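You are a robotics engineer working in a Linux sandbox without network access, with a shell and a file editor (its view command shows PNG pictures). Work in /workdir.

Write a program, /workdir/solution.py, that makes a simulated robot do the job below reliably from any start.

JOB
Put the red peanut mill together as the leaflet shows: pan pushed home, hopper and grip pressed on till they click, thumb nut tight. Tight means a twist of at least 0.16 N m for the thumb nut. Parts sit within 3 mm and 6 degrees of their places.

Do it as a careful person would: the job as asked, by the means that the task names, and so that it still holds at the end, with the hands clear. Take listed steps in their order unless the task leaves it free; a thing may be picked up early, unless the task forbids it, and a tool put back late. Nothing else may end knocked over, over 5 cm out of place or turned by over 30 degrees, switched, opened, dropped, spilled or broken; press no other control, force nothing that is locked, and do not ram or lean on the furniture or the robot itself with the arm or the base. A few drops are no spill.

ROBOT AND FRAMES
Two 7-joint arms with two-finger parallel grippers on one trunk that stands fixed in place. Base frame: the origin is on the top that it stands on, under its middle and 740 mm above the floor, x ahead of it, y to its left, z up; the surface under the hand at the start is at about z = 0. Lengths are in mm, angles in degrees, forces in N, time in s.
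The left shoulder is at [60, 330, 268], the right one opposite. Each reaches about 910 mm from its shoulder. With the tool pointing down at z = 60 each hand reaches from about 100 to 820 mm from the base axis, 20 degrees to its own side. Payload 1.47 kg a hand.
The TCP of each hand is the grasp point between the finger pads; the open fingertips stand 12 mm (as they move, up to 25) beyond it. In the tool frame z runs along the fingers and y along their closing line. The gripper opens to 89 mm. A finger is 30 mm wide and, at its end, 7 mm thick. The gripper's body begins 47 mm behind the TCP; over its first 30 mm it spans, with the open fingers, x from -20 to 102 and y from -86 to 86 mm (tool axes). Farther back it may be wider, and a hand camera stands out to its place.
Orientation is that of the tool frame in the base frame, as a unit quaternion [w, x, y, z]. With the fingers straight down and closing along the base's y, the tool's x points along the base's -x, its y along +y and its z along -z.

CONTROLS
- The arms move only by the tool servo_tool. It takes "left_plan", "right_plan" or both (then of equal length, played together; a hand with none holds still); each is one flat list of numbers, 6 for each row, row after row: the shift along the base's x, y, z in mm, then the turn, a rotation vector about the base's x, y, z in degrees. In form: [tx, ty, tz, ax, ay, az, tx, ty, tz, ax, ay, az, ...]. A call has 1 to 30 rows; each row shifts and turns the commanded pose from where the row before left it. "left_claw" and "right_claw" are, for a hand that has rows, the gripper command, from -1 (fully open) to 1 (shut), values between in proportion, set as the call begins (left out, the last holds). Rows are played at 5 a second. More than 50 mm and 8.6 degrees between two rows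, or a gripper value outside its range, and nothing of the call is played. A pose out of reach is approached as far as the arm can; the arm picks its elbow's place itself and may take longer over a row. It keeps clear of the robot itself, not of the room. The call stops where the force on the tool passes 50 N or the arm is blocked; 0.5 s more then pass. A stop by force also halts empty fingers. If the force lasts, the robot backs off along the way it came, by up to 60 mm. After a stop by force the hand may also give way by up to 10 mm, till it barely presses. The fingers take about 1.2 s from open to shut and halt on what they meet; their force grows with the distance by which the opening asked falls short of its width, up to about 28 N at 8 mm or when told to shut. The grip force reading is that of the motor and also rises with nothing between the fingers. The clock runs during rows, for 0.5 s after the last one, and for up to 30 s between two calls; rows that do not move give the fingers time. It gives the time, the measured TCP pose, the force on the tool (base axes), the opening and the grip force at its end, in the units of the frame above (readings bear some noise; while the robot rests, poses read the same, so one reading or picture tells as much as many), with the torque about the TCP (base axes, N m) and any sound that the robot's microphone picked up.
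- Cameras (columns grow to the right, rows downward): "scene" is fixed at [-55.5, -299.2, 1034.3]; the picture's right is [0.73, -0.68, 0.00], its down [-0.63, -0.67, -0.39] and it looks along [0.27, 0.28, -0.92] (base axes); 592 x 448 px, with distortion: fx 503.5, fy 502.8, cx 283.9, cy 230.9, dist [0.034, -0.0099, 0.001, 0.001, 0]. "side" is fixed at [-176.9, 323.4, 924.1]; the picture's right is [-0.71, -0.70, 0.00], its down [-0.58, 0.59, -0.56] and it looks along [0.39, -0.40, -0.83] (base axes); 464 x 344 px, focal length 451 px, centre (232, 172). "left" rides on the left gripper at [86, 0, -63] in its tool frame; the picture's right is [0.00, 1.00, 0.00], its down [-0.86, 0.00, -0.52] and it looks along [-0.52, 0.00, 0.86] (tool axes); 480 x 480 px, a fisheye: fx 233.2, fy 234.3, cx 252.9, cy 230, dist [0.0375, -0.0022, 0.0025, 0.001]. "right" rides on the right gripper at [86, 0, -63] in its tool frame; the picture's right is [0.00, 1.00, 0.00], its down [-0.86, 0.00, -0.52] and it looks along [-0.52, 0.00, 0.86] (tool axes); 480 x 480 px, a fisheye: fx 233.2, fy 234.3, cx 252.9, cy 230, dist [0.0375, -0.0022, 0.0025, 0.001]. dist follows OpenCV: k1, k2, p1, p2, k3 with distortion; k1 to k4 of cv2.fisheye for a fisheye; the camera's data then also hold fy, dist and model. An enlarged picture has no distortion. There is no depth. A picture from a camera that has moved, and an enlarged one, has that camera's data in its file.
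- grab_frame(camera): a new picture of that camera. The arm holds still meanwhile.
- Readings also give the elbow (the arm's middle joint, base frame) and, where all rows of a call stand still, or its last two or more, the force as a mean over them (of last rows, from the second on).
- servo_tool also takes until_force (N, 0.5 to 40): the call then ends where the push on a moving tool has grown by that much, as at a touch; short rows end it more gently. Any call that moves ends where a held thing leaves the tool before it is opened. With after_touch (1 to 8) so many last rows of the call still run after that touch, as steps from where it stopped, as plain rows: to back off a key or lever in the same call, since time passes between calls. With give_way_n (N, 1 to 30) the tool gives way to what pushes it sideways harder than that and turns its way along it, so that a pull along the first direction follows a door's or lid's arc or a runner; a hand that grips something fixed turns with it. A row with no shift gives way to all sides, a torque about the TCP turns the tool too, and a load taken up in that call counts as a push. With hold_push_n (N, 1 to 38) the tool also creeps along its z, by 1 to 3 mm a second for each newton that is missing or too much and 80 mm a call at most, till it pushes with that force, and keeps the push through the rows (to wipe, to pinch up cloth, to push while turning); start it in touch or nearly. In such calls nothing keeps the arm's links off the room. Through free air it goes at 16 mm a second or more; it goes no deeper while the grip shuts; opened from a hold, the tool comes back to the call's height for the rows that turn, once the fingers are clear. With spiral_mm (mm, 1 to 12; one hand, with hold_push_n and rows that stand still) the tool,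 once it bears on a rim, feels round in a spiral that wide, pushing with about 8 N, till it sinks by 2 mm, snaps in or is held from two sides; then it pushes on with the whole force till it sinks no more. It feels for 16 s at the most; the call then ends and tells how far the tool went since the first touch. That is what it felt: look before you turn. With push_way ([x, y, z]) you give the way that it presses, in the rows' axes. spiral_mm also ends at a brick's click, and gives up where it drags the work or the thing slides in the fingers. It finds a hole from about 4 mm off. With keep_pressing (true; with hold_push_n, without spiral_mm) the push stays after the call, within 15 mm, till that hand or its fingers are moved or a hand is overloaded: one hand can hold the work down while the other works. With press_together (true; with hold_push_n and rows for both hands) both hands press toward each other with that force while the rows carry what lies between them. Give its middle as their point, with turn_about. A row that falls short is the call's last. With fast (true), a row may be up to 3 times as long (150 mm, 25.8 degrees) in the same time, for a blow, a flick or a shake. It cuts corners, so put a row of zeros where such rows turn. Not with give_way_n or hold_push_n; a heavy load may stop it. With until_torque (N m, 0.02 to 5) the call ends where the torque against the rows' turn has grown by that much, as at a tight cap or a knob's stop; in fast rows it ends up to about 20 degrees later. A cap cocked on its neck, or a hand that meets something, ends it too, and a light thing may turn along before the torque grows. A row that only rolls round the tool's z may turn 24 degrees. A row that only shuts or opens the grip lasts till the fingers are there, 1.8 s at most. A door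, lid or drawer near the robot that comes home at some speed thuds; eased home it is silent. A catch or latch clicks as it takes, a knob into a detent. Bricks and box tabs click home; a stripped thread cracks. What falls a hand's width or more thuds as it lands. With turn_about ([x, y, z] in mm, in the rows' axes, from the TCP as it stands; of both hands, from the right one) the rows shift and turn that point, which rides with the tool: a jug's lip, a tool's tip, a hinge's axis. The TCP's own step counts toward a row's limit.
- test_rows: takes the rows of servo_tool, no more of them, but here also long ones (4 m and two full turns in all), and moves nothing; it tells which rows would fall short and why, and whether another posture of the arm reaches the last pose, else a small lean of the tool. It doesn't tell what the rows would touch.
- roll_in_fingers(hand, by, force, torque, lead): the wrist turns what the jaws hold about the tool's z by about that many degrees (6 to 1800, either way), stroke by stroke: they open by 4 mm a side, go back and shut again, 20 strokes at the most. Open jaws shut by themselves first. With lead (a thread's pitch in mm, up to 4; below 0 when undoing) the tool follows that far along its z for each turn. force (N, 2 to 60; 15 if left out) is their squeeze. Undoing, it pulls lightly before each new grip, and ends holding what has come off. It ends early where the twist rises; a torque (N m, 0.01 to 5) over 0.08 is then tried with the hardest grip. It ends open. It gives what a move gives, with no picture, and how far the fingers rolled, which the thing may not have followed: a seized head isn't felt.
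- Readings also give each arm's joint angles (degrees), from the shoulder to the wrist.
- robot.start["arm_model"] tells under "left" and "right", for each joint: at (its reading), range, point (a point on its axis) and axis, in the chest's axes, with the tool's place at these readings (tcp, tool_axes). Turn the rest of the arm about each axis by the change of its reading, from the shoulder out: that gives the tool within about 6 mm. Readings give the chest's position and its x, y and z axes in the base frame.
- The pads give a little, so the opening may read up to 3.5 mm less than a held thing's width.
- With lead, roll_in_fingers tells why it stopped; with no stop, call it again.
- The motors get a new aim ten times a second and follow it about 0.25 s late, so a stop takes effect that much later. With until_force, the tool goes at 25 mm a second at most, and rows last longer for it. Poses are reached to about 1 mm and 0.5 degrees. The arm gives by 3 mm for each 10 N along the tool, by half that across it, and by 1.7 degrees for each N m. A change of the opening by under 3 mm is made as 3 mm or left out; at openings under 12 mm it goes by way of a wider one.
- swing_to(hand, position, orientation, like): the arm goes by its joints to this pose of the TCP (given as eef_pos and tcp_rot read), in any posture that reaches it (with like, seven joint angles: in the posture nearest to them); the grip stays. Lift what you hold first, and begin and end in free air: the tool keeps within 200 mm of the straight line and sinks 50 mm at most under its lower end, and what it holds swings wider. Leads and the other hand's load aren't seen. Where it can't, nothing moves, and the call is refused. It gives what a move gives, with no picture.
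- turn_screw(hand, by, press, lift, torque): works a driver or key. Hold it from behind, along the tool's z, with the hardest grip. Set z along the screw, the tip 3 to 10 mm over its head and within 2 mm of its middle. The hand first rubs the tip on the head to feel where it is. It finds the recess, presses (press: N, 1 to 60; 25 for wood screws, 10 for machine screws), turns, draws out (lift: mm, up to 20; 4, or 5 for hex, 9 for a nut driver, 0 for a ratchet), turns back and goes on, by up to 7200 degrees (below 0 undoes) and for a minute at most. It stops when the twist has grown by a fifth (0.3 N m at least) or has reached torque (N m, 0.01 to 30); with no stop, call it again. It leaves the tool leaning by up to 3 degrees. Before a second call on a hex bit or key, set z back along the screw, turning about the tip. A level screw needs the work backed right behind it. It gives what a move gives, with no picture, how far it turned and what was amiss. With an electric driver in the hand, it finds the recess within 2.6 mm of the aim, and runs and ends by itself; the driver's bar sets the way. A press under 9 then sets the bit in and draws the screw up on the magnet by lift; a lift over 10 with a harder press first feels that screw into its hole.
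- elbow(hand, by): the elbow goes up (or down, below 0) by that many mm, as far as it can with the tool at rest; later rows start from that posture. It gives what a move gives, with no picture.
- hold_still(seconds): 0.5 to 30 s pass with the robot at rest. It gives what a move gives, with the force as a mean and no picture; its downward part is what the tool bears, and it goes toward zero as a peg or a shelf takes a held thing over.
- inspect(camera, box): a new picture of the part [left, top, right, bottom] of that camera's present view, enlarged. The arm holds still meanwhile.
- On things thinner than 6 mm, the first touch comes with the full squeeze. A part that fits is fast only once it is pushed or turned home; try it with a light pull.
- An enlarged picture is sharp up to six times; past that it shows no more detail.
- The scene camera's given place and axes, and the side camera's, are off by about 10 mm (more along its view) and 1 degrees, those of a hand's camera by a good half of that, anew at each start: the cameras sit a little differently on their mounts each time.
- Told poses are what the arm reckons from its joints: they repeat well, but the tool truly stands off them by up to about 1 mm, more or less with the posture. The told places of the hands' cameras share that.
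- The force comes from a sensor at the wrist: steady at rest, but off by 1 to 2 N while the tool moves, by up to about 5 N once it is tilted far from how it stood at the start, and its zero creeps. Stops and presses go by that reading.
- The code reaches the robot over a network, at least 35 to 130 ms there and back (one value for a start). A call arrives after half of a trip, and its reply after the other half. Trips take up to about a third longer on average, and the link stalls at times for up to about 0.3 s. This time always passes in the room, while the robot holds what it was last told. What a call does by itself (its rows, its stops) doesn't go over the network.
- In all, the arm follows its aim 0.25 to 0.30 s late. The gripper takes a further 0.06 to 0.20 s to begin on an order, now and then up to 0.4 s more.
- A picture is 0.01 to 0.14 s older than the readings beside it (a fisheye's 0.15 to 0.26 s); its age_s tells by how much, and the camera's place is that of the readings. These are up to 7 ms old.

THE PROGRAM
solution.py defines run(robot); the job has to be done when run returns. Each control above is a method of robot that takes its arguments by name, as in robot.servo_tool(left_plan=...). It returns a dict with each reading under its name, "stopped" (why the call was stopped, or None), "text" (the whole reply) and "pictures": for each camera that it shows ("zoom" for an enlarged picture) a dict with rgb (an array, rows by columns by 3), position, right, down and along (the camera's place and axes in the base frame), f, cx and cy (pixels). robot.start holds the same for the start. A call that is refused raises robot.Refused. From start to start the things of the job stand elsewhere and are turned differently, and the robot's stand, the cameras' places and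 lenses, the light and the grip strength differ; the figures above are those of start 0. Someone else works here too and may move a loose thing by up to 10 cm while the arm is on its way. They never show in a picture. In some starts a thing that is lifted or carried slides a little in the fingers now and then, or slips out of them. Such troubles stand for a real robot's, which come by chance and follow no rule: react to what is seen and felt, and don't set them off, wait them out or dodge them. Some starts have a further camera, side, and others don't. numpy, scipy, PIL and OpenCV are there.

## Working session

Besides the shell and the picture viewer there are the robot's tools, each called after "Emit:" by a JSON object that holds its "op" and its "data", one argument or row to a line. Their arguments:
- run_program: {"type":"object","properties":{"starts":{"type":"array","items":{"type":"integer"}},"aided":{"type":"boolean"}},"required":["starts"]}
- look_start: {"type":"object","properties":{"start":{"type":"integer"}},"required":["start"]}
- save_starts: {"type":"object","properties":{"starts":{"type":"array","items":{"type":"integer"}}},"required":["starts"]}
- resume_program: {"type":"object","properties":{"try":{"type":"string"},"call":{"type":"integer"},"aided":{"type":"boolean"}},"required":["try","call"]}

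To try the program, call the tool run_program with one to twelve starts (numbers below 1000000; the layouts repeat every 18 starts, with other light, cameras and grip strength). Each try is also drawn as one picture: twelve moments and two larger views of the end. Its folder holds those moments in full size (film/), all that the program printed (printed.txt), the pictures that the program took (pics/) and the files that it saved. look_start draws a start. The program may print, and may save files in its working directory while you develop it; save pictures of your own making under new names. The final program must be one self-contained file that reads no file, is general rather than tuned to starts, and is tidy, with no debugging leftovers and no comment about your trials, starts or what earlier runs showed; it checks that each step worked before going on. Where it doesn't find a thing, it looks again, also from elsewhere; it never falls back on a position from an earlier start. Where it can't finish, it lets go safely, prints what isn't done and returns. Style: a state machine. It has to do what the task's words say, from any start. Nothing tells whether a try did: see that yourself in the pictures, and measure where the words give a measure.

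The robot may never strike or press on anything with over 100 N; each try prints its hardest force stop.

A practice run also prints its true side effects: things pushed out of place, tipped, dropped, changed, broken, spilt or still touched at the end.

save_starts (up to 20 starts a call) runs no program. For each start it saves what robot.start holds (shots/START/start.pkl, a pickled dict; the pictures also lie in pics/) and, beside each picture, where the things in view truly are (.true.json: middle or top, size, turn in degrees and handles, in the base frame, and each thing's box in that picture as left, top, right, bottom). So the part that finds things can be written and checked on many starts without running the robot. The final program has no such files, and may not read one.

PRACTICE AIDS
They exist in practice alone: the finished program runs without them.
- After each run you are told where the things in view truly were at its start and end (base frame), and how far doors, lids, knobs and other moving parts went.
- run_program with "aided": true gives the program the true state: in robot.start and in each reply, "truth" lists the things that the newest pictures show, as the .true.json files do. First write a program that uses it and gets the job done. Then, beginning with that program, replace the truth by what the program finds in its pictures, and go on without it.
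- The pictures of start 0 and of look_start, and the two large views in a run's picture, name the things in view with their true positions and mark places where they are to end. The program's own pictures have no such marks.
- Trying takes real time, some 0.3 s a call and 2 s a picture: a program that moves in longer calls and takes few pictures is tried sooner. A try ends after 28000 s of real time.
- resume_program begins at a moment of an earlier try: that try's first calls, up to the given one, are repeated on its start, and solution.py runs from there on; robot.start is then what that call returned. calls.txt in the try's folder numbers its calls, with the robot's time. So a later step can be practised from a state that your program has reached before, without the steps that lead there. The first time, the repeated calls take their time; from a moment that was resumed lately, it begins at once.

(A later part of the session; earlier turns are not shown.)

Emit:
{"op": "run_program", "data": {
  "starts": [54,55,56,57,58,59,60,61,63,69,70,71]
}}

```text
start 54: the program ran to its end; ended at 1363 s after 743 calls; force stops 0; side effects: none; picture: runs/037_start54/film.png
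truly, at the start (base frame, mm): peanut mill middle [244.0, -20.0, 90.0], turned -91.0 degrees; catch pan middle [140.0, 167.0, 23.0], turned -60.0 degrees; ring burr middle [91.0, -144.0, 12.0], turned -47.0 degrees; auger middle [250.0, -306.0, 54.0], turned 122.0 degrees; hopper cover middle [378.0, 222.0, 17.0], turned 101.0 degrees; crank middle [363.0, -169.0, 29.0], turned -107.0 degrees; hopper middle [229.0, 263.0, 36.0], turned -175.0 degrees; thumb nut middle [380.0, 114.0, 16.0], turned 69.0 degrees; crank grip middle [356.0, -417.0, 14.0], turned -99.0 degrees; mill leaflet middle [558.0, -130.0, 133.0], turned -89.0 degrees; mill board middle [294.0, -21.0, 12.0], turned -91.0 degrees
truly, at the end (base frame, mm): peanut mill middle [244.0, -20.0, 90.0], turned -91.0 degrees; catch pan middle [247.0, -19.0, 36.0], turned -91.0 degrees; ring burr middle [264.0, -20.0, 82.0], turned -92.0 degrees; auger middle [264.0, -20.0, 116.0], turned 87.0 degrees; hopper cover middle [264.0, -20.0, 140.0], turned 55.0 degrees; crank middle [262.0, -56.0, 163.0], turned -93.0 degrees; hopper middle [264.0, -20.0, 110.0], turned 168.0 degrees; thumb nut middle [264.0, -20.0, 169.0], turned -118.0 degrees; crank grip middle [260.0, -96.0, 177.0], turned -45.0 degrees
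auger, pick: the auger isn't in the left hand
auger, pick: the auger isn't in the left hand
hopper, carry: it has shifted in the fingers
grip, carry: the mill isn't where it was
grip, carry: it has shifted in the fingers
The mill is assembled.

start 55: the program ran to its end; ended at 1178 s after 658 calls; force stops 0; side effects: none; picture: runs/037_start55/film.png
truly, at the start (base frame, mm): peanut mill middle [279.0, 64.0, 90.0], turned -94.0 degrees; catch pan middle [256.0, 202.0, 26.0], turned 51.0 degrees; ring burr middle [226.0, -110.0, 20.0], turned 179.0 degrees; auger middle [285.0, -304.0, 15.0], turned -13.0 degrees; hopper cover middle [368.0, 298.0, 17.0], turned -7.0 degrees; crank middle [452.0, -94.0, 21.0], turned -82.0 degrees; hopper middle [283.0, 349.0, 36.0], turned -138.0 degrees; thumb nut middle [464.0, 184.0, 16.0], turned 37.0 degrees; crank grip middle [437.0, -341.0, 14.0], turned 117.0 degrees; mill leaflet middle [611.0, 8.0, 133.0], turned -91.0 degrees; mill board middle [329.0, 61.0, 12.0], turned -94.0 degrees
truly, at the end (base frame, mm): peanut mill middle [281.0, 65.0, 90.0], turned -94.0 degrees; catch pan middle [283.0, 65.0, 36.0], turned -94.0 degrees; ring burr middle [301.0, 64.0, 82.0], turned 86.0 degrees; auger middle [301.0, 64.0, 116.0], turned -4.0 degrees; hopper cover middle [301.0, 64.0, 140.0], turned -41.0 degrees; crank middle [298.0, 28.0, 163.0], turned -94.0 degrees; hopper middle [301.0, 64.0, 110.0], turned 173.0 degrees; thumb nut middle [301.0, 64.0, 169.0], turned -132.0 degrees; crank grip middle [295.0, -12.0, 177.0], turned 115.0 degrees
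pan, pick: the pan isn't where it was
auger, carry: it has shifted in the fingers
auger, insert: it wouldn't go in
The mill is assembled.

start 56: the program ran to its end; ended at 1073 s after 594 calls; force stops 0; side effects: none; picture: runs/037_start56/film.png
truly, at the start (base frame, mm): peanut mill middle [285.0, 25.0, 90.0], turned -90.0 degrees; catch pan middle [205.0, 154.0, 26.0], turned 101.0 degrees; ring burr middle [301.0, -101.0, 20.0], turned -91.0 degrees; auger middle [392.0, -259.0, 54.0], turned 172.0 degrees; hopper cover middle [404.0, 283.0, 17.0], turned -101.0 degrees; crank middle [382.0, -208.0, 21.0], turned 0.0 degrees; hopper middle [254.0, 306.0, 36.0], turned -43.0 degrees; thumb nut middle [481.0, -86.0, 12.0], turned 55.0 degrees; crank grip middle [284.0, -336.0, 14.0], turned -63.0 degrees; mill leaflet middle [615.0, 66.0, 133.0], turned -91.0 degrees; mill board middle [335.0, 25.0, 12.0], turned -90.0 degrees
truly, at the end (base frame, mm): peanut mill middle [285.0, 26.0, 90.0], turned -90.0 degrees; catch pan middle [287.0, 25.0, 36.0], turned -90.0 degrees; ring burr middle [305.0, 25.0, 82.0], turned -90.0 degrees; auger middle [305.0, 25.0, 116.0], turned -180.0 degrees; hopper cover middle [305.0, 26.0, 140.0], turned -161.0 degrees; crank middle [305.0, -11.0, 163.0], turned -90.0 degrees; hopper middle [305.0, 26.0, 110.0], turned -58.0 degrees; thumb nut middle [305.0, 26.0, 169.0], turned 127.0 degrees; crank grip middle [304.0, -51.0, 177.0], turned -14.0 degrees; mill leaflet middle [615.0, 66.0, 133.0], turned -91.0 degrees; mill board middle [335.0, 25.0, 12.0], turned -90.0 degrees
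The mill is assembled.

start 57: the program ran to its end; ended at 1061 s after 611 calls; force stops 0; side effects: none; picture: runs/037_start57/film.png
truly, at the start (base frame, mm): peanut mill middle [351.0, 74.0, 90.0], turned 78.0 degrees; catch pan middle [160.0, 228.0, 18.0], turned 65.0 degrees; ring burr middle [311.0, -279.0, 20.0], turned 62.0 degrees; auger middle [383.0, -307.0, 54.0], turned 171.0 degrees; hopper cover middle [419.0, 215.0, 17.0], turned -170.0 degrees; crank middle [437.0, -129.0, 21.0], turned 65.0 degrees; hopper middle [307.0, 254.0, 36.0], turned 0.0 degrees; thumb nut middle [384.0, 364.0, 8.0], turned -1.0 degrees; crank grip middle [122.0, -156.0, 14.0], turned -179.0 degrees; mill leaflet middle [603.0, 41.0, 133.0], turned -88.0 degrees; mill board middle [337.0, -3.0, 12.0], turned -90.0 degrees
truly, at the end (base frame, mm): peanut mill middle [351.0, 74.0, 90.0], turned 78.0 degrees; catch pan middle [348.0, 74.0, 36.0], turned 78.0 degrees; ring burr middle [332.0, 79.0, 82.0], turned 78.0 degrees; auger middle [331.0, 78.0, 116.0], turned 168.0 degrees; hopper cover middle [332.0, 78.0, 140.0], turned 163.0 degrees; crank middle [338.0, 114.0, 163.0], turned 79.0 degrees; hopper middle [331.0, 78.0, 110.0], turned -12.0 degrees; thumb nut middle [331.0, 78.0, 169.0], turned -114.0 degrees; crank grip middle [346.0, 153.0, 177.0], turned -84.0 degrees
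burr, pick: the burr isn't where it was
crank, pick: the crank isn't in the right hand
The mill is assembled.

start 58: the program ran to its end; ended at 938 s after 528 calls; force stops 0; side effects: none; picture: runs/037_start58/film.png
truly, at the start (base frame, mm): peanut mill middle [278.0, 34.0, 90.0], turned -94.0 degrees; catch pan middle [351.0, 189.0, 26.0], turned 64.0 degrees; ring burr middle [169.0, 193.0, 12.0], turned 135.0 degrees; auger middle [430.0, -213.0, 54.0], turned -13.0 degrees; hopper cover middle [385.0, 289.0, 17.0], turned -92.0 degrees; crank middle [233.0, -65.0, 21.0], turned 7.0 degrees; hopper middle [262.0, 307.0, 36.0], turned 17.0 degrees; thumb nut middle [451.0, 274.0, 16.0], turned -56.0 degrees; crank grip middle [221.0, -188.0, 22.0], turned 112.0 degrees; mill leaflet middle [605.0, -7.0, 133.0], turned -91.0 degrees; mill board middle [328.0, 31.0, 12.0], turned -94.0 degrees
truly, at the end (base frame, mm): peanut mill middle [278.0, 34.0, 90.0], turned -94.0 degrees; catch pan middle [281.0, 33.0, 36.0], turned -94.0 degrees; ring burr middle [298.0, 33.0, 82.0], turned 86.0 degrees; auger middle [298.0, 33.0, 116.0], turned -4.0 degrees; hopper cover middle [298.0, 33.0, 140.0], turned -127.0 degrees; crank middle [296.0, -3.0, 163.0], turned -94.0 degrees; hopper middle [298.0, 33.0, 110.0], turned -18.0 degrees; thumb nut middle [298.0, 33.0, 169.0], turned 97.0 degrees; crank grip middle [292.0, -43.0, 177.0], turned 47.0 degrees
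The mill is assembled.

start 59: the program ran to its end; ended at 1111 s after 616 calls; force stops 0; side effects: none; picture: runs/037_start59/film.png
truly, at the start (base frame, mm): peanut mill middle [290.0, -34.0, 90.0], turned -90.0 degrees; catch pan middle [278.0, 94.0, 26.0], turned -5.0 degrees; ring burr middle [185.0, -161.0, 17.0], turned -105.0 degrees; auger middle [209.0, -246.0, 54.0], turned 98.0 degrees; hopper cover middle [145.0, 120.0, 9.0], turned -49.0 degrees; crank middle [370.0, -189.0, 26.0], turned 47.0 degrees; hopper middle [420.0, 89.0, 36.0], turned -115.0 degrees; thumb nut middle [477.0, -188.0, 16.0], turned 6.0 degrees; crank grip middle [270.0, -276.0, 22.0], turned 11.0 degrees; mill board middle [340.0, -34.0, 12.0], turned -90.0 degrees; mill leaflet middle [609.0, -13.0, 133.0], turned -91.0 degrees
truly, at the end (base frame, mm): peanut mill middle [290.0, -34.0, 90.0], turned -90.0 degrees; catch pan middle [293.0, -35.0, 36.0], turned -90.0 degrees; ring burr middle [310.0, -34.0, 82.0], turned -90.0 degrees; auger middle [310.0, -34.0, 116.0], turned -179.0 degrees; hopper cover middle [310.0, -34.0, 140.0], turned -78.0 degrees; crank middle [310.0, -70.0, 163.0], turned -90.0 degrees; hopper middle [310.0, -34.0, 110.0], turned -145.0 degrees; thumb nut middle [310.0, -34.0, 169.0], turned -162.0 degrees; crank grip middle [311.0, -110.0, 177.0], turned -1.0 degrees
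pan, insert: the mill isn't where it was
auger, pick: the auger isn't in the left hand
cover, pick: the cover isn't where it was
The mill is assembled.

start 60: the program ran to its end; ended at 974 s after 519 calls; force stops 0; side effects: none; picture: runs/037_start60/film.png
truly, at the start (base frame, mm): peanut mill middle [296.0, -110.0, 90.0], turned -83.0 degrees; catch pan middle [383.0, 115.0, 26.0], turned -84.0 degrees; ring burr middle [150.0, -204.0, 16.0], turned -44.0 degrees; auger middle [436.0, -381.0, 54.0], turned -121.0 degrees; hopper cover middle [375.0, 282.0, 9.0], turned 7.0 degrees; crank middle [339.0, -268.0, 28.0], turned -56.0 degrees; hopper middle [213.0, 20.0, 36.0], turned 173.0 degrees; thumb nut middle [171.0, 102.0, 16.0], turned -33.0 degrees; crank grip middle [200.0, -308.0, 22.0], turned -113.0 degrees; mill leaflet middle [613.0, -51.0, 133.0], turned -91.0 degrees; mill board middle [311.0, -95.0, 12.0], turned -89.0 degrees
truly, at the end (base frame, mm): peanut mill middle [296.0, -110.0, 90.0], turned -83.0 degrees; catch pan middle [299.0, -109.0, 36.0], turned -83.0 degrees; ring burr middle [316.0, -107.0, 82.0], turned -84.0 degrees; auger middle [316.0, -107.0, 116.0], turned -83.0 degrees; hopper cover middle [316.0, -107.0, 140.0], turned 13.0 degrees; crank middle [321.0, -143.0, 163.0], turned -83.0 degrees; hopper middle [316.0, -107.0, 110.0], turned 149.0 degrees; thumb nut middle [316.0, -107.0, 169.0], turned 91.0 degrees; crank grip middle [325.0, -183.0, 177.0], turned 9.0 degrees; mill board middle [311.0, -95.0, 12.0], turned -89.0 degrees; mill leaflet middle [613.0, -51.0, 133.0], turned -91.0 degrees
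crank, carry: it has shifted in the fingers
The mill is assembled.

start 61: the program ran to its end; ended at 946 s after 513 calls; force stops 0; side effects: none; picture: runs/037_start61/film.png
truly, at the start (base frame, mm): peanut mill middle [272.0, -71.0, 90.0], turned -88.0 degrees; catch pan middle [144.0, 52.0, 22.0], turned -119.0 degrees; ring burr middle [187.0, -195.0, 20.0], turned -129.0 degrees; auger middle [341.0, -455.0, 46.0], turned -80.0 degrees; hopper cover middle [365.0, 67.0, 17.0], turned 42.0 degrees; crank middle [348.0, -245.0, 26.0], turned -91.0 degrees; hopper middle [345.0, 236.0, 36.0], turned -122.0 degrees; thumb nut middle [440.0, 198.0, 16.0], turned -52.0 degrees; crank grip middle [248.0, -397.0, 16.0], turned -141.0 degrees; mill leaflet middle [597.0, -2.0, 133.0], turned -89.0 degrees; mill board middle [322.0, -69.0, 12.0], turned -88.0 degrees
truly, at the end (base frame, mm): peanut mill middle [273.0, -71.0, 90.0], turned -88.0 degrees; catch pan middle [275.0, -71.0, 36.0], turned -88.0 degrees; ring burr middle [293.0, -70.0, 82.0], turned -88.0 degrees; auger middle [293.0, -70.0, 116.0], turned 2.0 degrees; hopper cover middle [293.0, -70.0, 140.0], turned 29.0 degrees; crank middle [294.0, -106.0, 163.0], turned -88.0 degrees; hopper middle [293.0, -70.0, 110.0], turned -165.0 degrees; thumb nut middle [293.0, -70.0, 169.0], turned 138.0 degrees; crank grip middle [295.0, -146.0, 177.0], turned 120.0 degrees; mill board middle [322.0, -69.0, 12.0], turned -88.0 degrees
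The mill is assembled.

start 63: the program ran to its end; ended at 1037 s after 574 calls; force stops 0; side effects: none; picture: runs/037_start63/film.png
truly, at the start (base frame, mm): peanut mill middle [338.0, 59.0, 90.0], turned -5.0 degrees; catch pan middle [155.0, 188.0, 24.0], turned 49.0 degrees; ring burr middle [214.0, 59.0, 20.0], turned -94.0 degrees; auger middle [285.0, -336.0, 15.0], turned 171.0 degrees; hopper cover middle [402.0, 339.0, 17.0], turned -155.0 degrees; crank middle [274.0, 215.0, 21.0], turned 110.0 degrees; hopper middle [359.0, 219.0, 36.0], turned -78.0 degrees; thumb nut middle [252.0, 431.0, 8.0], turned 37.0 degrees; crank grip middle [279.0, -150.0, 22.0], turned 156.0 degrees; mill leaflet middle [600.0, 64.0, 133.0], turned -91.0 degrees; mill board middle [310.0, 48.0, 12.0], turned -94.0 degrees
truly, at the end (base frame, mm): peanut mill middle [338.0, 59.0, 90.0], turned -5.0 degrees; catch pan middle [338.0, 62.0, 36.0], turned -5.0 degrees; ring burr middle [340.0, 79.0, 82.0], turned -5.0 degrees; auger middle [339.0, 80.0, 116.0], turned 86.0 degrees; hopper cover middle [339.0, 80.0, 140.0], turned 155.0 degrees; crank middle [375.0, 77.0, 163.0], turned -4.0 degrees; hopper middle [340.0, 79.0, 110.0], turned -83.0 degrees; thumb nut middle [340.0, 79.0, 169.0], turned -26.0 degrees; crank grip middle [415.0, 74.0, 177.0], turned 175.0 degrees
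The mill is assembled.

start 69: the program ran to its end; ended at 1012 s after 539 calls; force stops 0; side effects: none; picture: runs/037_start69/film.png
truly, at the start (base frame, mm): peanut mill middle [299.0, 84.0, 90.0], turned -90.0 degrees; catch pan middle [373.0, 362.0, 26.0], turned 43.0 degrees; ring burr middle [271.0, -201.0, 20.0], turned 17.0 degrees; auger middle [115.0, -99.0, 46.0], turned -110.0 degrees; hopper cover middle [408.0, 224.0, 17.0], turned 177.0 degrees; crank middle [336.0, -76.0, 25.0], turned -29.0 degrees; hopper middle [260.0, 353.0, 36.0], turned -161.0 degrees; thumb nut middle [498.0, 320.0, 12.0], turned -83.0 degrees; crank grip middle [458.0, -261.0, 14.0], turned -67.0 degrees; mill leaflet middle [606.0, 76.0, 133.0], turned -89.0 degrees; mill board middle [349.0, 83.0, 12.0], turned -90.0 degrees
truly, at the end (base frame, mm): peanut mill middle [299.0, 84.0, 90.0], turned -91.0 degrees; catch pan middle [302.0, 84.0, 36.0], turned -91.0 degrees; ring burr middle [319.0, 84.0, 82.0], turned -91.0 degrees; auger middle [319.0, 84.0, 116.0], turned -91.0 degrees; hopper cover middle [319.0, 84.0, 140.0], turned 146.0 degrees; crank middle [319.0, 48.0, 163.0], turned -91.0 degrees; hopper middle [319.0, 84.0, 110.0], turned 153.0 degrees; thumb nut middle [319.0, 84.0, 169.0], turned 32.0 degrees; crank grip middle [319.0, 8.0, 177.0], turned 155.0 degrees
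The mill is assembled.

start 70: the program ran to its end; ended at 1071 s after 685 calls; force stops 0; side effects: pm lid on the floor; picture: runs/037_start70/film.png
truly, at the start (base frame, mm): peanut mill middle [313.0, 29.0, 90.0], turned -175.0 degrees; catch pan middle [283.0, 168.0, 26.0], turned -92.0 degrees; ring burr middle [196.0, -105.0, 20.0], turned -77.0 degrees; auger middle [126.0, -224.0, 15.0], turned 106.0 degrees; hopper cover middle [138.0, 197.0, 9.0], turned -114.0 degrees; crank middle [422.0, -160.0, 25.0], turned -145.0 degrees; hopper middle [322.0, 266.0, 36.0], turned -98.0 degrees; thumb nut middle [438.0, 327.0, 16.0], turned -141.0 degrees; crank grip middle [403.0, -316.0, 14.0], turned -129.0 degrees; mill board middle [335.0, 31.0, 12.0], turned -92.0 degrees; mill leaflet middle [610.0, 25.0, 133.0], turned -90.0 degrees
truly, at the end (base frame, mm): peanut mill middle [313.0, 29.0, 90.0], turned -175.0 degrees; catch pan middle [314.0, 26.0, 36.0], turned -175.0 degrees; ring burr middle [315.0, 9.0, 82.0], turned -175.0 degrees; auger middle [315.0, 9.0, 116.0], turned 26.0 degrees; hopper cover middle [-1783.0, 569.0, -731.0], turned 117.0 degrees; crank middle [422.0, -160.0, 25.0], turned -145.0 degrees; hopper middle [315.0, 9.0, 110.0], turned -138.0 degrees; thumb nut middle [439.0, 327.0, 16.0], turned -141.0 degrees; crank grip middle [403.0, -316.0, 14.0], turned -129.0 degrees
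pan, carry: the right arm's swing was cut short: stopped (right hand): the held thing left the tool; the commanded pose is now the measured one
cover, carry: the right arm's swing was cut short: stopped (right hand): the held thing left the tool; the commanded pose is now the measured one
cover, take_stock: it wasn't found
cover, take_stock: it wasn't found
cover, take_stock: it wasn't found
Not done: cover, crank, nut, grip

start 71: the program ran to its end; ended at 957 s after 528 calls; force stops 0; side effects: none; picture: runs/037_start71/film.png
truly, at the start (base frame, mm): peanut mill middle [348.0, -47.0, 90.0], turned 43.0 degrees; catch pan middle [305.0, 119.0, 26.0], turned -11.0 degrees; ring burr middle [214.0, -254.0, 20.0], turned -1.0 degrees; auger middle [443.0, -234.0, 54.0], turned 13.0 degrees; hopper cover middle [333.0, 291.0, 14.0], turned 38.0 degrees; crank middle [442.0, 172.0, 21.0], turned -163.0 degrees; hopper middle [210.0, 169.0, 36.0], turned -85.0 degrees; thumb nut middle [213.0, 15.0, 16.0], turned -51.0 degrees; crank grip middle [331.0, -235.0, 22.0], turned -14.0 degrees; mill leaflet middle [618.0, -73.0, 133.0], turned -90.0 degrees; mill board middle [341.0, -31.0, 12.0], turned -87.0 degrees
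truly, at the end (base frame, mm): peanut mill middle [348.0, -47.0, 90.0], turned 43.0 degrees; catch pan middle [346.0, -45.0, 36.0], turned 43.0 degrees; ring burr middle [335.0, -32.0, 82.0], turned 42.0 degrees; auger middle [335.0, -32.0, 116.0], turned 44.0 degrees; hopper cover middle [334.0, -33.0, 140.0], turned -24.0 degrees; crank middle [361.0, -7.0, 163.0], turned 44.0 degrees; hopper middle [335.0, -32.0, 110.0], turned -122.0 degrees; thumb nut middle [335.0, -32.0, 169.0], turned 117.0 degrees; crank grip middle [390.0, 20.0, 177.0], turned -94.0 degrees; mill leaflet middle [618.0, -73.0, 133.0], turned -90.0 degrees; mill board middle [341.0, -31.0, 12.0], turned -87.0 degrees
The mill is assembled.
```

```bash
cd /workdir; sed -n '/ cover pick/,/take_stock/p' runs/037_start70/log.txt | cut -c1-220 | head -40; echo; grep -n "thud\|left the tool" runs/037_start*/log.txt runs/036_start*/log.txt | grep -v PRINT | cut -c1-230; grep -c REFUSED runs/037_start*/log.txt
```

```text
404 cover pick (sim 652, real 730)
   begin right cost 2.7 w59 yaw 165 lean 0 at [ 0.  -0.  29.9] q [86, 16, -5, 108, 2, 56, 95]
   confirm 411 cover [0.68] w0.66 n338 [ 0.9 -0.1 -0.2] [-0.2 -0.  -0. ] 
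   confirm 414 cover [0.69] w0.68 n333 [-0.4  0.   0.2] [0.  0.1 0. ] 
   > 416 r  p [137.6, 197.3, 31.2] F [0.4, -0.2, -0.1] w 58.0
418 cover carry (sim 684, real 761)
   > 419 swing_to ['heard: thud', 'stopped (right hand): the held thing left the tool; the commanded pose is now the measured one']
  PRINT cover, carry: the right arm's swing was cut short: stopped (right hand): the held thing left the tool; the commanded pose is now the measured one
!! TROUBLE
419 cover recover (sim 686, real 764)
   > 420 r ['heard: thud, thud'] p [303.8, 34.3, 262.4] F [0.2, -0.2, -0.5] w 72.8
420 cover verify (sim 688, real 765)
   verify 427 cover [0.36, 0.36] w0.33 n597 [-0.2  0.2 -8.1] [0.7 2.8 0. ] [0.49/728 [ 0.3  0.7 -0.1]] [0.47/543 [0.  0.4 0.6]]
   examine 433 cover [0.38, 0.41] w0.36 n880 [315.6   9.4 137.1] tilt 180 yaw -175 
433 cover seek (sim 706, real 787)
   examine 446 cover [0.21, 0.13] w0.04 n592 [ 408.7 -106.8   24.5] tilt 82 yaw 97 
   examine 453 cover [0.02, 0.03] w0.02 n576 [121.4 -94.6  25.5] tilt 6 yaw -0 
   examine 460 cover [0.05, 0.07] w0.03 n514 [387.  -97.7   5.9] tilt 9 yaw 0 
467 cover take_stock (sim 757, real 842)

runs/037_start54/log.txt:57:   > 248 l ['stopped in row 3 (left hand): the held thing left the tool'] p [249.0, -300.7, 142.9] F [0.3, -0.1, 0.1] w 0.0
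runs/037_start54/log.txt:68:   > 276 l ['stopped in row 3 (left hand): the held thing left the tool'] p [246.6, -300.5, 144.3] F [0.4, 0.0, 0.3] w 0.0
runs/037_start54/log.txt:111:   > 401 l ['stopped in row 1 (left hand): the held thing left the tool'] p [263.0, -18.5, 163.6] F [-0.2, -0.4, 0.2] w 45.6
runs/037_start55/log.txt:126:   > 428 l ['stopped in row 1 (left hand): the held thing left the tool'] p [299.6, 63.9, 165.1] F [-0.1, 0.4, -0.4] w 46.7
runs/037_start56/log.txt:92:   > 344 l ['stopped in row 1 (left hand): the held thing left the tool'] p [302.9, 26.3, 165.0] F [0.8, 0.0, 0.7] w 45.6
runs/037_start57/log.txt:84:   > 325 l ['stopped in row 1 (left hand): the held thing left the tool'] p [330.5, 79.0, 165.3] F [0.1, 0.0, -0.8] w 43.2
runs/037_start57/log.txt:108:   > 385 r ['stopped in row 3 (right hand): the held thing left the tool'] p [418.9, -166.9, 73.2] F [0.1, 0.2, 0.0] w 0.0
runs/037_start58/log.txt:80:   > 318 l ['stopped in row 1 (left hand): the held thing left the tool'] p [297.5, 33.4, 164.5] F [0.0, 0.2, -0.2] w 46.9
runs/037_start59/log.txt:60:   > 255 l ['stopped in row 3 (left hand): the held thing left the tool'] p [208.8, -247.3, 141.2] F [-0.1, -0.3, -0.9] w 0.0
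runs/037_start59/log.txt:98:   > 375 r ['stopped in row 1 (right hand): the held thing left the tool'] p [310.5, -35.6, 164.9] F [0.2, 0.0, 0.0] w 45.6
runs/037_start60/log.txt:77:   > 297 r ['stopped in row 1 (right hand): the held thing left the tool'] p [315.1, -109.2, 164.4] F [0.1, 0.1, -0.1] w 46.4
runs/037_start63/log.txt:76:   > 308 l ['stopped in row 1 (left hand): the held thing left the tool'] p [337.9, 79.8, 164.6] F [-0.3, -0.3, -0.2] w 46.0
runs/037_start69/log.txt:77:   > 308 l ['stopped in row 1 (left hand): the held thing left the tool'] p [317.3, 84.2, 164.2] F [0.5, 0.1, 0.5] w 46.5
runs/037_start70/log.txt:18:   > 119 swing_to ['heard: thud', 'stopped (right hand): the held thing left the tool; the commanded pose is now the measured one']
runs/037_start70/log.txt:109:   > 400 l ['stopped in row 1 (left hand): the held thing left the tool'] p [315.1, 10.1, 162.5] F [0.5, 0.3, 0.2] w 46.4
runs/037_start70/log.txt:118:   > 419 swing_to ['heard: thud', 'stopped (right hand): the held thing left the tool; the commanded pose is now the measured one']
runs/037_start70/log.txt:122:   > 420 r ['heard: thud, thud'] p [303.8, 34.3, 262.4] F [0.2, -0.2, -0.5] w 72.8
runs/037_start71/log.txt:79:   > 320 r ['stopped in row 1 (right hand): the held thing left the tool'] p [334.9, -32.0, 162.1] F [-0.9, -0.8, 1.8] w 42.0
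runs/036_start62/log.txt:108:   > 399 l ['stopped in row 1 (left hand): the held thing left the tool'] p [339.2, 41.4, 164.4] F [0.4, 0.4, -0.2] w 45.9
runs/036_start64/log.txt:53:   > 228 r ['stopped in row 3 (right hand): the held thing left the tool'] p [383.8, -313.2, 82.5] F [0.7, -0.1, 0.1] w 33.6
runs/036_start64/log.txt:103:   > 381 r ['stopped in row 1 (right hand): the held thing left the tool'] p [260.7, 12.3, 164.8] F [0.4, 0.5, 0.2] w 46.0
runs/036_start64/log.txt:111:   > 397 l ['heard: thud', 'stopped in row 3 (left hand): the held thing left the tool'] p [367.9, 341.7, 131.9] F [-0.5, -0.4, -0.2] w 14.7
runs/036_start64/log.txt:139:   > 469 swing_to ['heard: thud', 'stopped (left hand): the held thing left the tool; the commanded pose is now the measured one']
runs/036_start65/log.txt:54:   > 216 l ['heard: thud'] p [262.5, -172.3, 219.1] F [-0.3, 0.1, -0.5] w 32.8
runs/036_start65/log.txt:89:   > 337 l ['stopped in row 1 (left hand): the held thing left the tool'] p [223.7, -59.2, 162.2] F [-0.4, 0.0, -0.7] w 46.4
runs/036_start66/log.txt:86:   > 343 l ['stopped in row 1 (left hand): the held thing left the tool'] p [246.8, -114.5, 162.7] F [-0.2, 1.0, 2.6] w 42.0
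runs/036_start67/log.txt:80:   > 328 l ['stopped in row 1 (left hand): the held thing left the tool'] p [298.6, 31.5, 164.8] F [-0.2, 0.4, -0.1] w 46.4
runs/036_start68/log.txt:77:   > 314 r ['stopped in row 1 (right hand): the held thing left the tool'] p [364.5, -59.7, 162.3] F [-0.2, 0.8, 0.7] w 46.1
runs/037_start54/log.txt:0
runs/037_start55/log.txt:4
runs/037_start56/log.txt:0
runs/037_start57/log.txt:0
runs/037_start58/log.txt:0
runs/037_start59/log.txt:0
runs/037_start60/log.txt:0
runs/037_start61/log.txt:0
runs/037_start63/log.txt:0
runs/037_start69/log.txt:0
runs/037_start70/log.txt:4
runs/037_start71/log.txt:0
```

View /workdir/runs/037_start70/film.png

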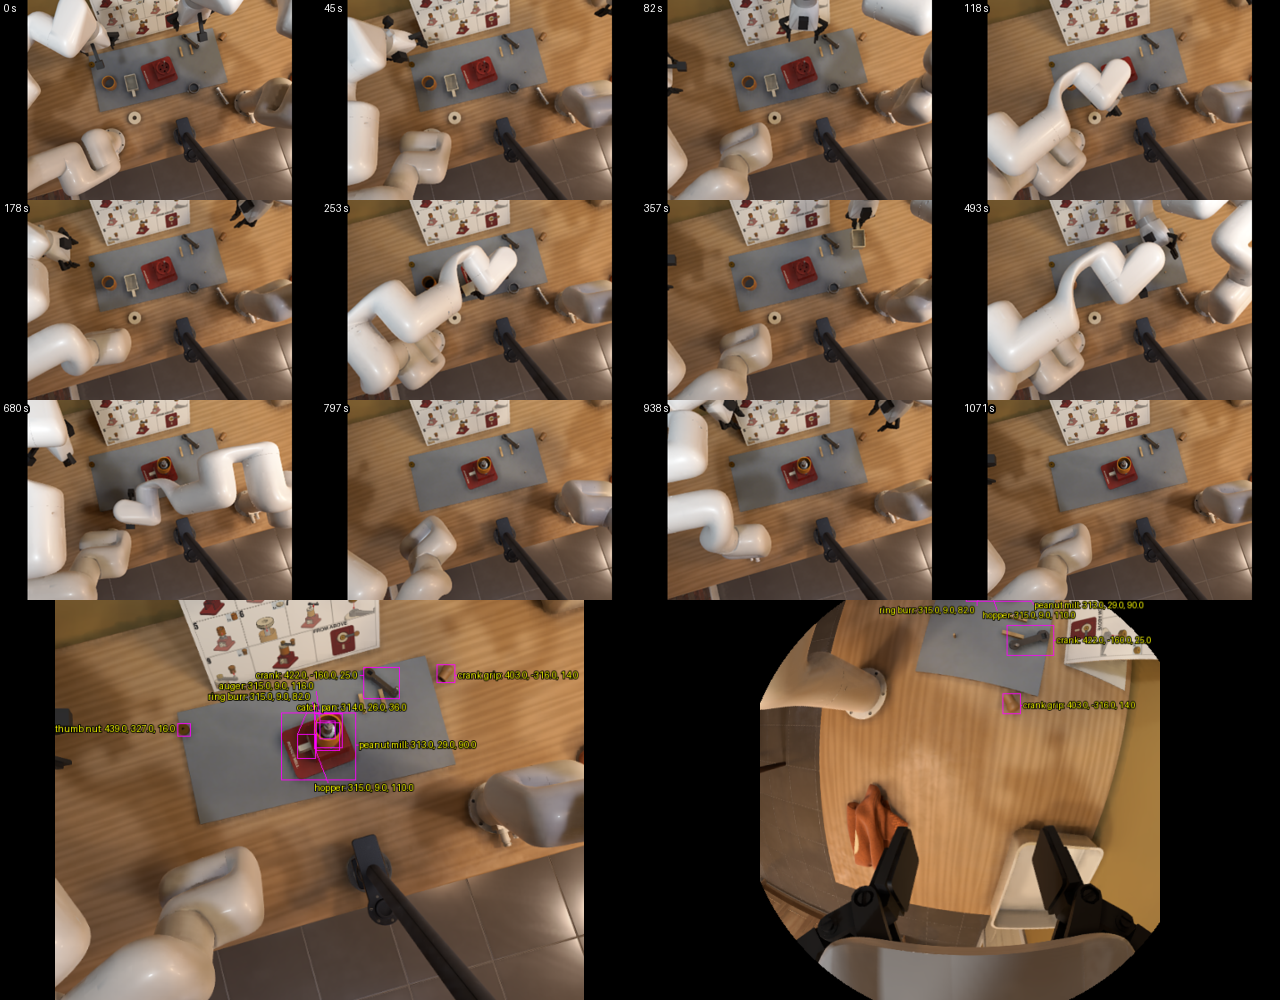

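```bash
cd /workdir; sed -n '/ auger pick/,/ hopper pick/p' runs/037_start54/log.txt | cut -c1-210; sed -n '/ grip pick/,/ grip press/p' runs/037_start54/log.txt | cut -c1-210
```

```text
235 auger pick (sim 393, real 466)
   begin left cost 1.5 w19 yaw 105 lean -15 at [-1.2  4.4 86.1] q [77, 26, -4, 87, 3, 51, -4]
   confirm 242 auger [0.55] w0.51 n119 [-1.1 -0.9  0. ] [-0.4 -0.3 -0. ] 
   confirm 245 auger [0.56] w0.44 n109 [-0.4  1.1  0.1] [0.3 0.2 0. ] 
   > 247 l  p [248.9, -300.3, 93.1] F [0.9, 0.2, 0.6] w 17.6
   > 248 l ['stopped in row 3 (left hand): the held thing left the tool'] p [249.0, -300.7, 142.9] F [0.3, -0.1, 0.1] w 0.0
  PRINT auger, pick: the auger isn't in the left hand
!! TROUBLE
250 auger recover (sim 429, real 502)
251 auger seek (sim 430, real 503)
   examine 265 auger [0.39, 0.54] w0.42 n221 [ 250.  -303.9   53.1] tilt 1 yaw -0 
265 auger pick (sim 450, real 521)
   begin left cost 1.6 w19 yaw 135 lean -15 at [-3.2  3.2 86.1] q [81, 28, -7, 84, -5, 56, 33]
   confirm 270 auger [0.49] w0.40 n119 [-0.   0.9  0.1] [ 0.6 -0.6 -0.1] 
   confirm 273 auger [0.46] w0.36 n108 [-0.2 -0.9  0.1] [-0.7 -0.2 -0. ] 
   > 275 l  p [246.7, -300.4, 93.6] F [0.5, 0.1, 0.7] w 18.8
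   > 276 l ['stopped in row 3 (left hand): the held thing left the tool'] p [246.6, -300.5, 144.3] F [0.4, 0.0, 0.3] w 0.0
  PRINT auger, pick: the auger isn't in the left hand
!! TROUBLE
278 auger recover (sim 486, real 553)
279 auger seek (sim 487, real 554)
   examine 293 auger [0.39, 0.49] w0.37 n216 [ 251.  -304.8   53.8] tilt 1 yaw 0 
293 auger pick (sim 508, real 576)
   begin left cost 1.6 w19 yaw 75 lean -15 at [ 1.2  4.4 86.1] q [72, 28, -2, 85, 10, 55, -39]
   confirm 299 auger [0.53] w0.46 n119 [-1.5 -1.8  0.1] [-0.8 -0.1 -0.1] 
   confirm 302 auger [0.55] w0.53 n108 [ 0.5 -0.2  0.1] [-0.1 -0.1 -0. ] 
   > 304 l  p [251.0, -297.9, 93.9] F [0.0, 0.3, 0.9] w 18.8
306 auger carry (sim 548, real 616)
   begin left cost 0.3 to [ 0.  0. 62.] tilt 0 q [64, -24, -8, 136, 6, 56, -38]
   measure 311 auger [0.39, 0.4] w0.34 n262 [1.3 1.  1.4] [0.2 0.6 0. ] [0.52/813 [-1.3  0.3 -0.8]] [0.42/806 [ 0.9 -0.8 -0.5]]
311 auger insert (sim 554, real 625)
   measure 315 auger [0.58, 0.48] w0.43 n218 [-0.4  0.2 -1. ] [-0.2 -0.2  0. ] [0.51/781 [-1.1  0.4  0.2]] [0.56/311 [ 1.2 -0.3 -0.2]]
   measure 319 auger [0.58, 0.47] w0.45 n217 [-0.  0.  0.] [ 0. -0.  0.] [0.51/793 [-1.3  0.4  0.1]] [0.57/309 [ 1.2 -0.3 -0.1]]
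   ease 336 -105.9:0.1 -104.2:0.3 -102.3:0.5 -99.6:0.4 -98.2:0.2 -95.9:0.1 -94.0:0.0 -79.9:0.4 -63.8:0.2 -47.8:0.6 -32.3:0.2 -16.4:0.5/F1,3 -5.8:0.4 -4.2:0.4 -1.6:0.7 -1.4:0.8/F2,1
338 auger verify (sim 586, real 663)
   verify 341 auger [0.41, 0.36] w0.33 n205 [1.2 0.3 0. ] [ 0.2 -0.6  0. ] [0.51/875 [-1.1  0.8  0.4]] [0.49/672 [ 1.1 -1.1  0.3]]
341 hopper pick (sim 587, real 666)
597 grip pick (sim 1121, real 1270)
   begin right cost 4.4 w29 yaw 15 lean 90 at [-19.3  -5.2  27. ] q [7, -17, -13, 144, -14, 66, 29]
   confirm 600 grip [0.63] w0.59 n228 [-0.5  0.2  0.1] [-0.1  0.   0.1] 
   confirm 603 grip [0.59] w0.53 n218 [ 0.1 -0.1  0.1] [ 0.  -0.  -0.1] 
   > 605 r  p [353.4, -410.4, 35.6] F [1.1, -0.6, 0.2] w 28.8
607 grip carry (sim 1143, real 1286)
   begin right cost 2.3 to [ 75.4  -3.1 149.4] tilt 4 q [14, 21, -7, 125, 49, 117, 19]
  PRINT grip, carry: the mill isn't where it was
!! TROUBLE
614 grip follow_mill (sim 1152, real 1297)
   mill [263.4 -19.6   8. ] -91.2 [0.11, 0.12, 0.58]
630 grip recover (sim 1178, real 1331)
630 grip carry (sim 1178, real 1331)
   begin right cost 2.5 to [ 75.5  -2.8 150.8] tilt 3 q [9, 6, -13, 149, 63, 106, 20]
   crank [0.53, 0.64] n473 [-0.1 -0.2  0.6] [-0.2  2.8 -2. ]
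   measure 637 grip [0.37, 0.43] w0.27 n325 [ 4.   0.5 -0.7] [-1.7 -3.7 -1. ] [0.56/617 [ 0.9 -2.  -1.1]] [0.50/1146 [0.3 0.2 0.2]]
  PRINT grip, carry: it has shifted in the fingers
!! TROUBLE
637 grip recover (sim 1194, real 1348)
637 grip carry (sim 1194, real 1348)
637 grip set_down (sim 1194, real 1348)
   begin right cost 18.4 to [ 45.3 144.   13.5] tilt 90 q [47, 6, -9, 118, -2, 73, -10]
   measure 646 grip [0.38, 0.13] w0.17 n281 [ 2.5  2.  -7.8] [ -7.6 -11.1  -5.5] 
   ease 650 -12.5:1.3 -8.2:0.5 -8.0:0.6/F4,2
   examine 661 grip [0.66, 0.66] w0.61 n361 [395.6 -90.6  22.4] tilt 83 yaw 158 
661 grip pick (sim 1239, real 1385)
   begin left cost 3.6 w29 yaw -165 lean -60 at [-16.7  -4.5  37. ] q [71, 19, -11, 104, -21, 63, -67]
   confirm 668 grip [0.61] w0.53 n198 [-0.5 -2.1  0.2] [0.3 0.3 0.5] 
   confirm 671 grip [0.56] w0.51 n206 [ 0.4 -0.   0.6] [ 0.1  0.1 -0.1] 
   > 673 l  p [382.7, -100.8, 43.1] F [-0.5, 0.0, 0.7] w 28.4
675 grip carry (sim 1271, real 1406)
   begin left cost 1.6 to [ 75.3  -2.8 150.9] tilt 3 q [39, 17, 0, 107, 50, 91, -129]
   crank [0.53, 0.47] n318 [-0.2 -0.1  0.6] [-0.2  2.8 -2.1]
   measure 683 grip [0.39, 0.43] w0.35 n335 [ 0.4 -2.3 -1.3] [-1.3  1.7  0.1] [0.52/214 [0.9 1.8 0.2]] [0.47/1325 [0.4 0.8 0.8]]
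683 grip insert (sim 1283, real 1419)
   crank [0.51, 0.52] n254 [-0.  -0.4  0.4] [ 0.8  2.7 -1.6]
   measure 687 grip [0.46, 0.45] w0.43 n340 [-0.  -0.2 -0.1] [-1.1  0.6  0.1] [0.49/229 [-0.   0.1  0.6]] [0.53/682 [ 0.1 -0.6  0.2]]
   crank [0.44, 0.52] n256 [ 0.  -0.4  0.4] [ 1.4  2.9 -1.5]
   measure 691 grip [0.44, 0.44] w0.42 n339 [-0.2 -0.2 -0.4] [-0.3  0.3  0. ] [0.46/236 [-0.1  0.3  0.8]] [0.54/683 [-0.  -0.4  0.2]]
   ease 703 -20.6:0.2 -18.2:0.5 -15.8:0.1 -13.6:0.0 -12.3:0.4 -10.0:0.2 -7.9:0.6 -5.5:0.3 -4.2:0.5 -2.3:0.5 -1.0:0.4/F3,1
705 grip verify (sim 1305, real 1445)
   crank [0.46, 0.52] n237 [ 0.1 -0.4  0.4] [ 1.2  2.9 -1.5]
   verify 708 grip [0.49, 0.49] w0.47 n360 [-0.3 -0.1  0.9] [-0.8  0.3  0.1] [0.46/314 [ 0.1  0.4 -0.3]] [0.53/763 [ 0.  -0.6  0.5]]
708 grip press (sim 1306, real 1448)
```

```bash
cd /workdir; sed -n '/ auger pick/,/ hopper pick/p' runs/037_start55/log.txt | cut -c1-260; echo; sed -n '/ pan pick/,/ burr pick/p' runs/037_start59/log.txt | cut -c1-210; grep REFUSED runs/037_start*/log.txt
```

```text
257 auger pick (sim 455, real 518)
   begin right cost 4.7 w19 yaw 165 lean -60 at [-19.4   5.2  80.6] q [-9, -28, -18, 156, 19, 73, 74]
   confirm 261 auger [0.46] w0.44 n136 [ 1.  -0.3  0.2] [ 0.   0.1 -0.1] 
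   confirm 264 auger [0.47] w0.43 n106 [ 0.5 -0.2 -0. ] [-0.  -0.2  0. ] 
   > 266 r  p [282.2, -341.1, 35.5] F [-0.3, -0.3, -0.1] w 18.9
268 auger carry (sim 480, real 540)
   begin right cost 1.7 to [ 0.  0. 62.] tilt 0 q [34, 12, -4, 109, 52, 94, -129]
   measure 275 auger [0.32, 0.51] w0.39 n197 [ -8.5 -16.2   0.5] [-11.3   6.    0.2] [0.50/356 [ 1.6 -1.3  0.1]] [0.48/1058 [-1.  -0.2  0.2]]
  PRINT auger, carry: it has shifted in the fingers
!! TROUBLE
275 auger recover (sim 490, real 554)
275 auger carry (sim 490, real 554)
   REFUSED swing_to it found no way there; nothing right [90, 8, -8, 100, -41, 96, 119] from [[-4, -26, -22, 118, 3, 95, -124], [56, 8, 0, 102, 5, 97, -2]]
   REFUSED swing_to it found no way there; nothing right [90, 9, -9, 106, -40, 90, 124] from [[-4, -26, -22, 118, 3, 95, -124], [54, 9, 1, 84, 6, 115, 0]]
   begin right cost 1.3 to [ 0.  0. 62.] tilt 0 q [40, 24, -1, 83, 32, 108, -137]
   measure 287 auger [0.35, 0.51] w0.40 n174 [ 0.2 -1.1  1.2] [0.2 0.6 0.3] [0.56/216 [ 2.1 -1.1  0.2]] [0.47/1113 [-0.7  0.1  0.2]]
287 auger insert (sim 515, real 581)
   measure 291 auger [0.41, 0.54] w0.45 n161 [-0.4 -0.4 -0.4] [ 0.1  0.1 -0.1] [0.49/246 [ 1.6 -0.5 -0.2]] [0.49/762 [-0.5  0.7  0.3]]
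   ease 301 -106.0:0.3 -103.9:0.3 -102.2:0.3 -99.5:0.7 -98.7:0.1 -95.9:0.2 -94.0:0.6 -79.3:0.4 -65.7:0.8/F5,4
   measure 305 auger [0.43, 0.57] w0.46 n159 [ 0.5 -1.1  0.7] [-0.6 -0.2  0.1] [0.53/291 [ 1.5 -0.6 -0.4]] [0.48/827 [-1.   0.5  0.6]]
   > 307 r ['stopped in row 2 (right hand): touch'] p [321.3, 62.6, 223.0] F [-2.6, -1.9, -3.0] w 17.6
   ease 307 -68.8:0.8
   measure 311 auger [0.32, 0.6] w0.47 n160 [ 0.  -1.6 -0.1] [-1. -0.  0.] [0.54/271 [ 1.8 -1.1 -0.3]] [0.48/828 [-0.6  0.5  0.6]]
   > 313 r ['stopped in row 2 (right hand): touch'] p [321.6, 61.9, 226.6] F [-2.3, -0.9, -3.1] w 17.6
   ease 313 -71.9:0.7/F1,1
   measure 317 auger [0.34, 0.57] w0.43 n164 [ 0.3 -1.7  0. ] [-1.3 -0.   0.1] [0.51/284 [ 1.6 -0.6 -0.3]] [0.48/830 [-0.5  0.7  0.5]]
   > 319 r ['stopped in row 3 (right hand): touch'] p [321.8, 62.6, 229.9] F [-3.0, -1.6, -1.4] w 17.6
   ease 319 -74.7:0.4/F3,3
   measure 323 auger [0.29, 0.55] w0.41 n166 [ 0.4 -2.2  0.3] [-1.2 -0.3  0. ] [0.52/282 [ 1.5 -0.8 -0.2]] [0.49/827 [-0.6  0.6  0.8]]
   > 325 r ['stopped in row 3 (right hand): touch'] p [321.9, 62.6, 231.7] F [-4.3, -2.5, 0.5] w 17.6
   ease 325 -76.3:1.1/F8,1
   > 326 r ['stopped in row 1 (right hand): touch'] p [322.1, 62.4, 231.7] F [-4.4, -2.3, -0.4] w 17.6
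   measure 329 auger [0.22, 0.52] w0.35 n169 [ 0.7 -2.5  1.4] [-0.6  0.2  0.3] [0.44/298 [ 1.7 -1.  -0.3]] [0.49/820 [-0.4  0.6  0.8]]
   measure 333 auger [0.19, 0.54] w0.37 n172 [ 0.1 -0.2 -1.1] [-0.9 -0.5 -0.2] [0.45/296 [ 1.9 -0.5 -0.4]] [0.49/821 [-0.2  0.7  0.9]]
   measure 337 auger [0.24, 0.52] w0.37 n171 [ 0.2 -1.5  0.6] [-0.8 -0.1  0. ] [0.45/284 [ 1.7 -0.9 -0.4]] [0.49/820 [-0.6  0.5  0.8]]
   > 339 r ['stopped in row 3 (right hand): touch'] p [322.5, 63.0, 232.8] F [-2.2, -1.2, -1.3] w 17.6
   ease 339 -77.3:2.2/F7,5
  PRINT auger, insert: it wouldn't go in
!! TROUBLE
340 auger recover (sim 562, real 668)
342 auger carry (sim 565, real 672)
   begin right cost 1.0 to [ 0.  0. 62.] tilt 0 q [88, 7, -9, 105, -36, 88, 121]
   measure 352 auger [0.44, 0.61] w0.47 n199 [-1.3 -7.  -1.7] [-1.5  0.4 -0.6] [0.47/216 [-1.5  1.6  0.1]] [0.49/811 [-0.9  0.2 -0.7]]
352 auger insert (sim 586, real 701)
   measure 356 auger [0.56, 0.63] w0.55 n185 [-0.  -0.1 -0.5] [-0.2 -0.1  0.1] [0.57/259 [-0.2  0.5 -0.1]] [0.52/506 [1.1 0.5 0.4]]
   ease 373 -106.0:0.8 -104.0:0.1 -101.7:0.0 -100.3:0.1 -97.6:0.3 -95.9:0.4 -93.8:0.5 -80.4:0.2 -64.4:0.1 -48.1:0.5 -32.1:0.1 -15.9:0.2 -6.4:0.2 -3.5:0.2 -2.2:0.1 -1.8:0.2/F4,1
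375 auger verify (sim 616, real 735)
   verify 378 auger [0.52, 0.53] w0.48 n127 [ 0.8 -0.4 -0.2] [ 0.4 -0.3  0. ] [0.50/669 [-0.2  0.3  0.6]] [0.52/649 [ 0.1 -0.6 -0.5]]
378 hopper pick (sim 617, real 740)

115 pan pick (sim 189, real 254)
   begin right cost 3.4 w14 yaw 90 lean -15 at [ -0.  -24.   42.2] q [74, 7, -11, 115, -4, 72, 159]
   confirm 120 pan [0.65] w0.63 n507 [-3.   0.3  0.3] [ 0.5  0.2 -0.6] 
   confirm 123 pan [0.56] w0.55 n344 [ 0.2  0.2 -0.1] [ 0.1  0.3 -0.1] 
   > 125 r  p [274.7, 50.2, 49.4] F [0.3, -0.1, 0.5] w 14.1
127 pan carry (sim 215, real 278)
   begin right cost 1.4 to [  0.  -79.   11.5] tilt 0 q [70, -26, -8, 140, 11, 73, -121]
   measure 134 pan [0.34, 0.54] w0.36 n522 [-0.6 -2.1  1.6] [-0.2  0.3  0.9] [0.53/79 [ 0.4 -0.3 -0.1]] [0.54/455 [ 0.5 -2.4  1. ]]
134 pan insert (sim 229, real 294)
  PRINT pan, insert: the mill isn't where it was
!! TROUBLE
139 pan follow_mill (sim 239, real 304)
   mill [310.  -35.1   8. ] -89.3 [0.27, 0.39, 0.28]
154 pan recover (sim 264, real 329)
154 pan carry (sim 264, real 329)
   begin right cost 1.5 to [  0.  -79.   11.5] tilt 0 q [70, -26, -8, 140, 10, 73, -121]
   measure 162 pan [0.36, 0.52] w0.32 n522 [ 0.4 -0.4  0.2] [ 0.   0.2 -0.7] [0.52/84 [ 1.   1.2 -0. ]] [0.54/458 [ 1.2 -0.3  0. ]]
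162 pan insert (sim 280, real 343)
   measure 167 pan [0.26, 0.5] w0.33 n463 [ 1.4 -0.8 -1.3] [-2.  -0.5  0.4] [0.00/0 [0. 0. 0.]] [0.66/315 [ 1.4 -0.5  0.3]]
   measure 171 pan [0.27, 0.54] w0.34 n468 [-0.   0.5  0.3] [0.1 0.  0.2] [0.00/0 [0. 0. 0.]] [0.65/315 [ 1.4 -0.5  0.3]]
   ease 185 -42.9:0.7 -40.3:0.4/F2,2 -38.1:0.7 -36.1:0.3 -34.2:0.5 -31.8:0.4 -29.7:0.6 -28.2:0.8/F1,1 -16.2:0.6/F2,3 -5.8:0.3/F1,3 -3.4:0.2/F1,2 -2.5:0.5 0.2:0.5
187 pan verify (sim 315, real 383)
   verify 190 pan [0.67, 0.6] w0.52 n562 [  0.6 -39.3   0.2] [-0.  -0.1 -0.1] [0.54/359 [1.4 2.7 0.2]] [0.61/342 [ 1.5 -0.5  0.4]]
190 pan press (sim 316, real 386)
   > 191 l  p [304.6, 75.4, 250.6] F [-0.7, -2.3, -0.1] w 0.0
   begin left cost 0.5 (0, 0) q [84, -16, -3, 142, -19, 53, 3]
   ease 199 -2.2:0.7/F2,0 -2.0:0.4/F5,0
201 pan verify (sim 344, real 407)
   verify 203 pan [0.47] w0.34 n228 [ 0.1 -0.5 -0.1] [ 0.3 -0.1  0. ] [0.53/535 [-0.9 -0.  -0.3]]
203 burr pick (sim 345, real 409)
runs/037_start55/log.txt:   REFUSED swing_to it found no way there; nothing right [69, 36, -6, 76, 4, 69, 88] from [[14, -27, -5, 121, -14, 96, 129], [37, -23, -3, 89, 10, 101, 101]]
runs/037_start55/log.txt:   REFUSED swing_to it found no way there; nothing right [90, 8, -8, 100, -41, 96, 119] from [[-4, -26, -22, 118, 3, 95, -124], [56, 8, 0, 102, 5, 97, -2]]
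runs/037_start55/log.txt:   REFUSED swing_to it found no way there; nothing right [90, 9, -9, 106, -40, 90, 124] from [[-4, -26, -22, 118, 3, 95, -124], [54, 9, 1, 84, 6, 115, 0]]
runs/037_start55/log.txt:   REFUSED swing_to it found no way there; nothing left [54, 1, 3, 80, 23, 82, -8] from [[26, -29, -42, 101, 26, 128, -87], [80, 8, -8, 111, -28, 92, 144]]
runs/037_start70/log.txt:   REFUSED swing_to it found no way there; nothing left [80, -13, 2, 135, -28, 29, -107] from [[37, -20, -10, 126, -12, 63, -116], [-8, 39, 11, 99, 21, 130, -160]]
runs/037_start70/log.txt:   REFUSED swing_to it found no way there; nothing left [82, 7, -1, 125, 21, 32, -100] from [[69, -26, -1, 127, -15, 74, -108], [17, -27, -7, 120, -14, 96, 131]]
runs/037_start70/log.txt:   REFUSED swing_to it found no way there; nothing right [55, -14, 3, 129, 123, 25, -17] from [[-4, -26, -22, 117, 2, 96, -124], [77, -16, 7, 144, 158, -48, 62]]
runs/037_start70/log.txt:   REFUSED swing_to it found no way there; nothing right [57, -9, -8, 134, 116, 24, -35] from [[-4, -26, -22, 117, 2, 96, -124], [93, -20, -8, 139, 155, -58, 63]]
```

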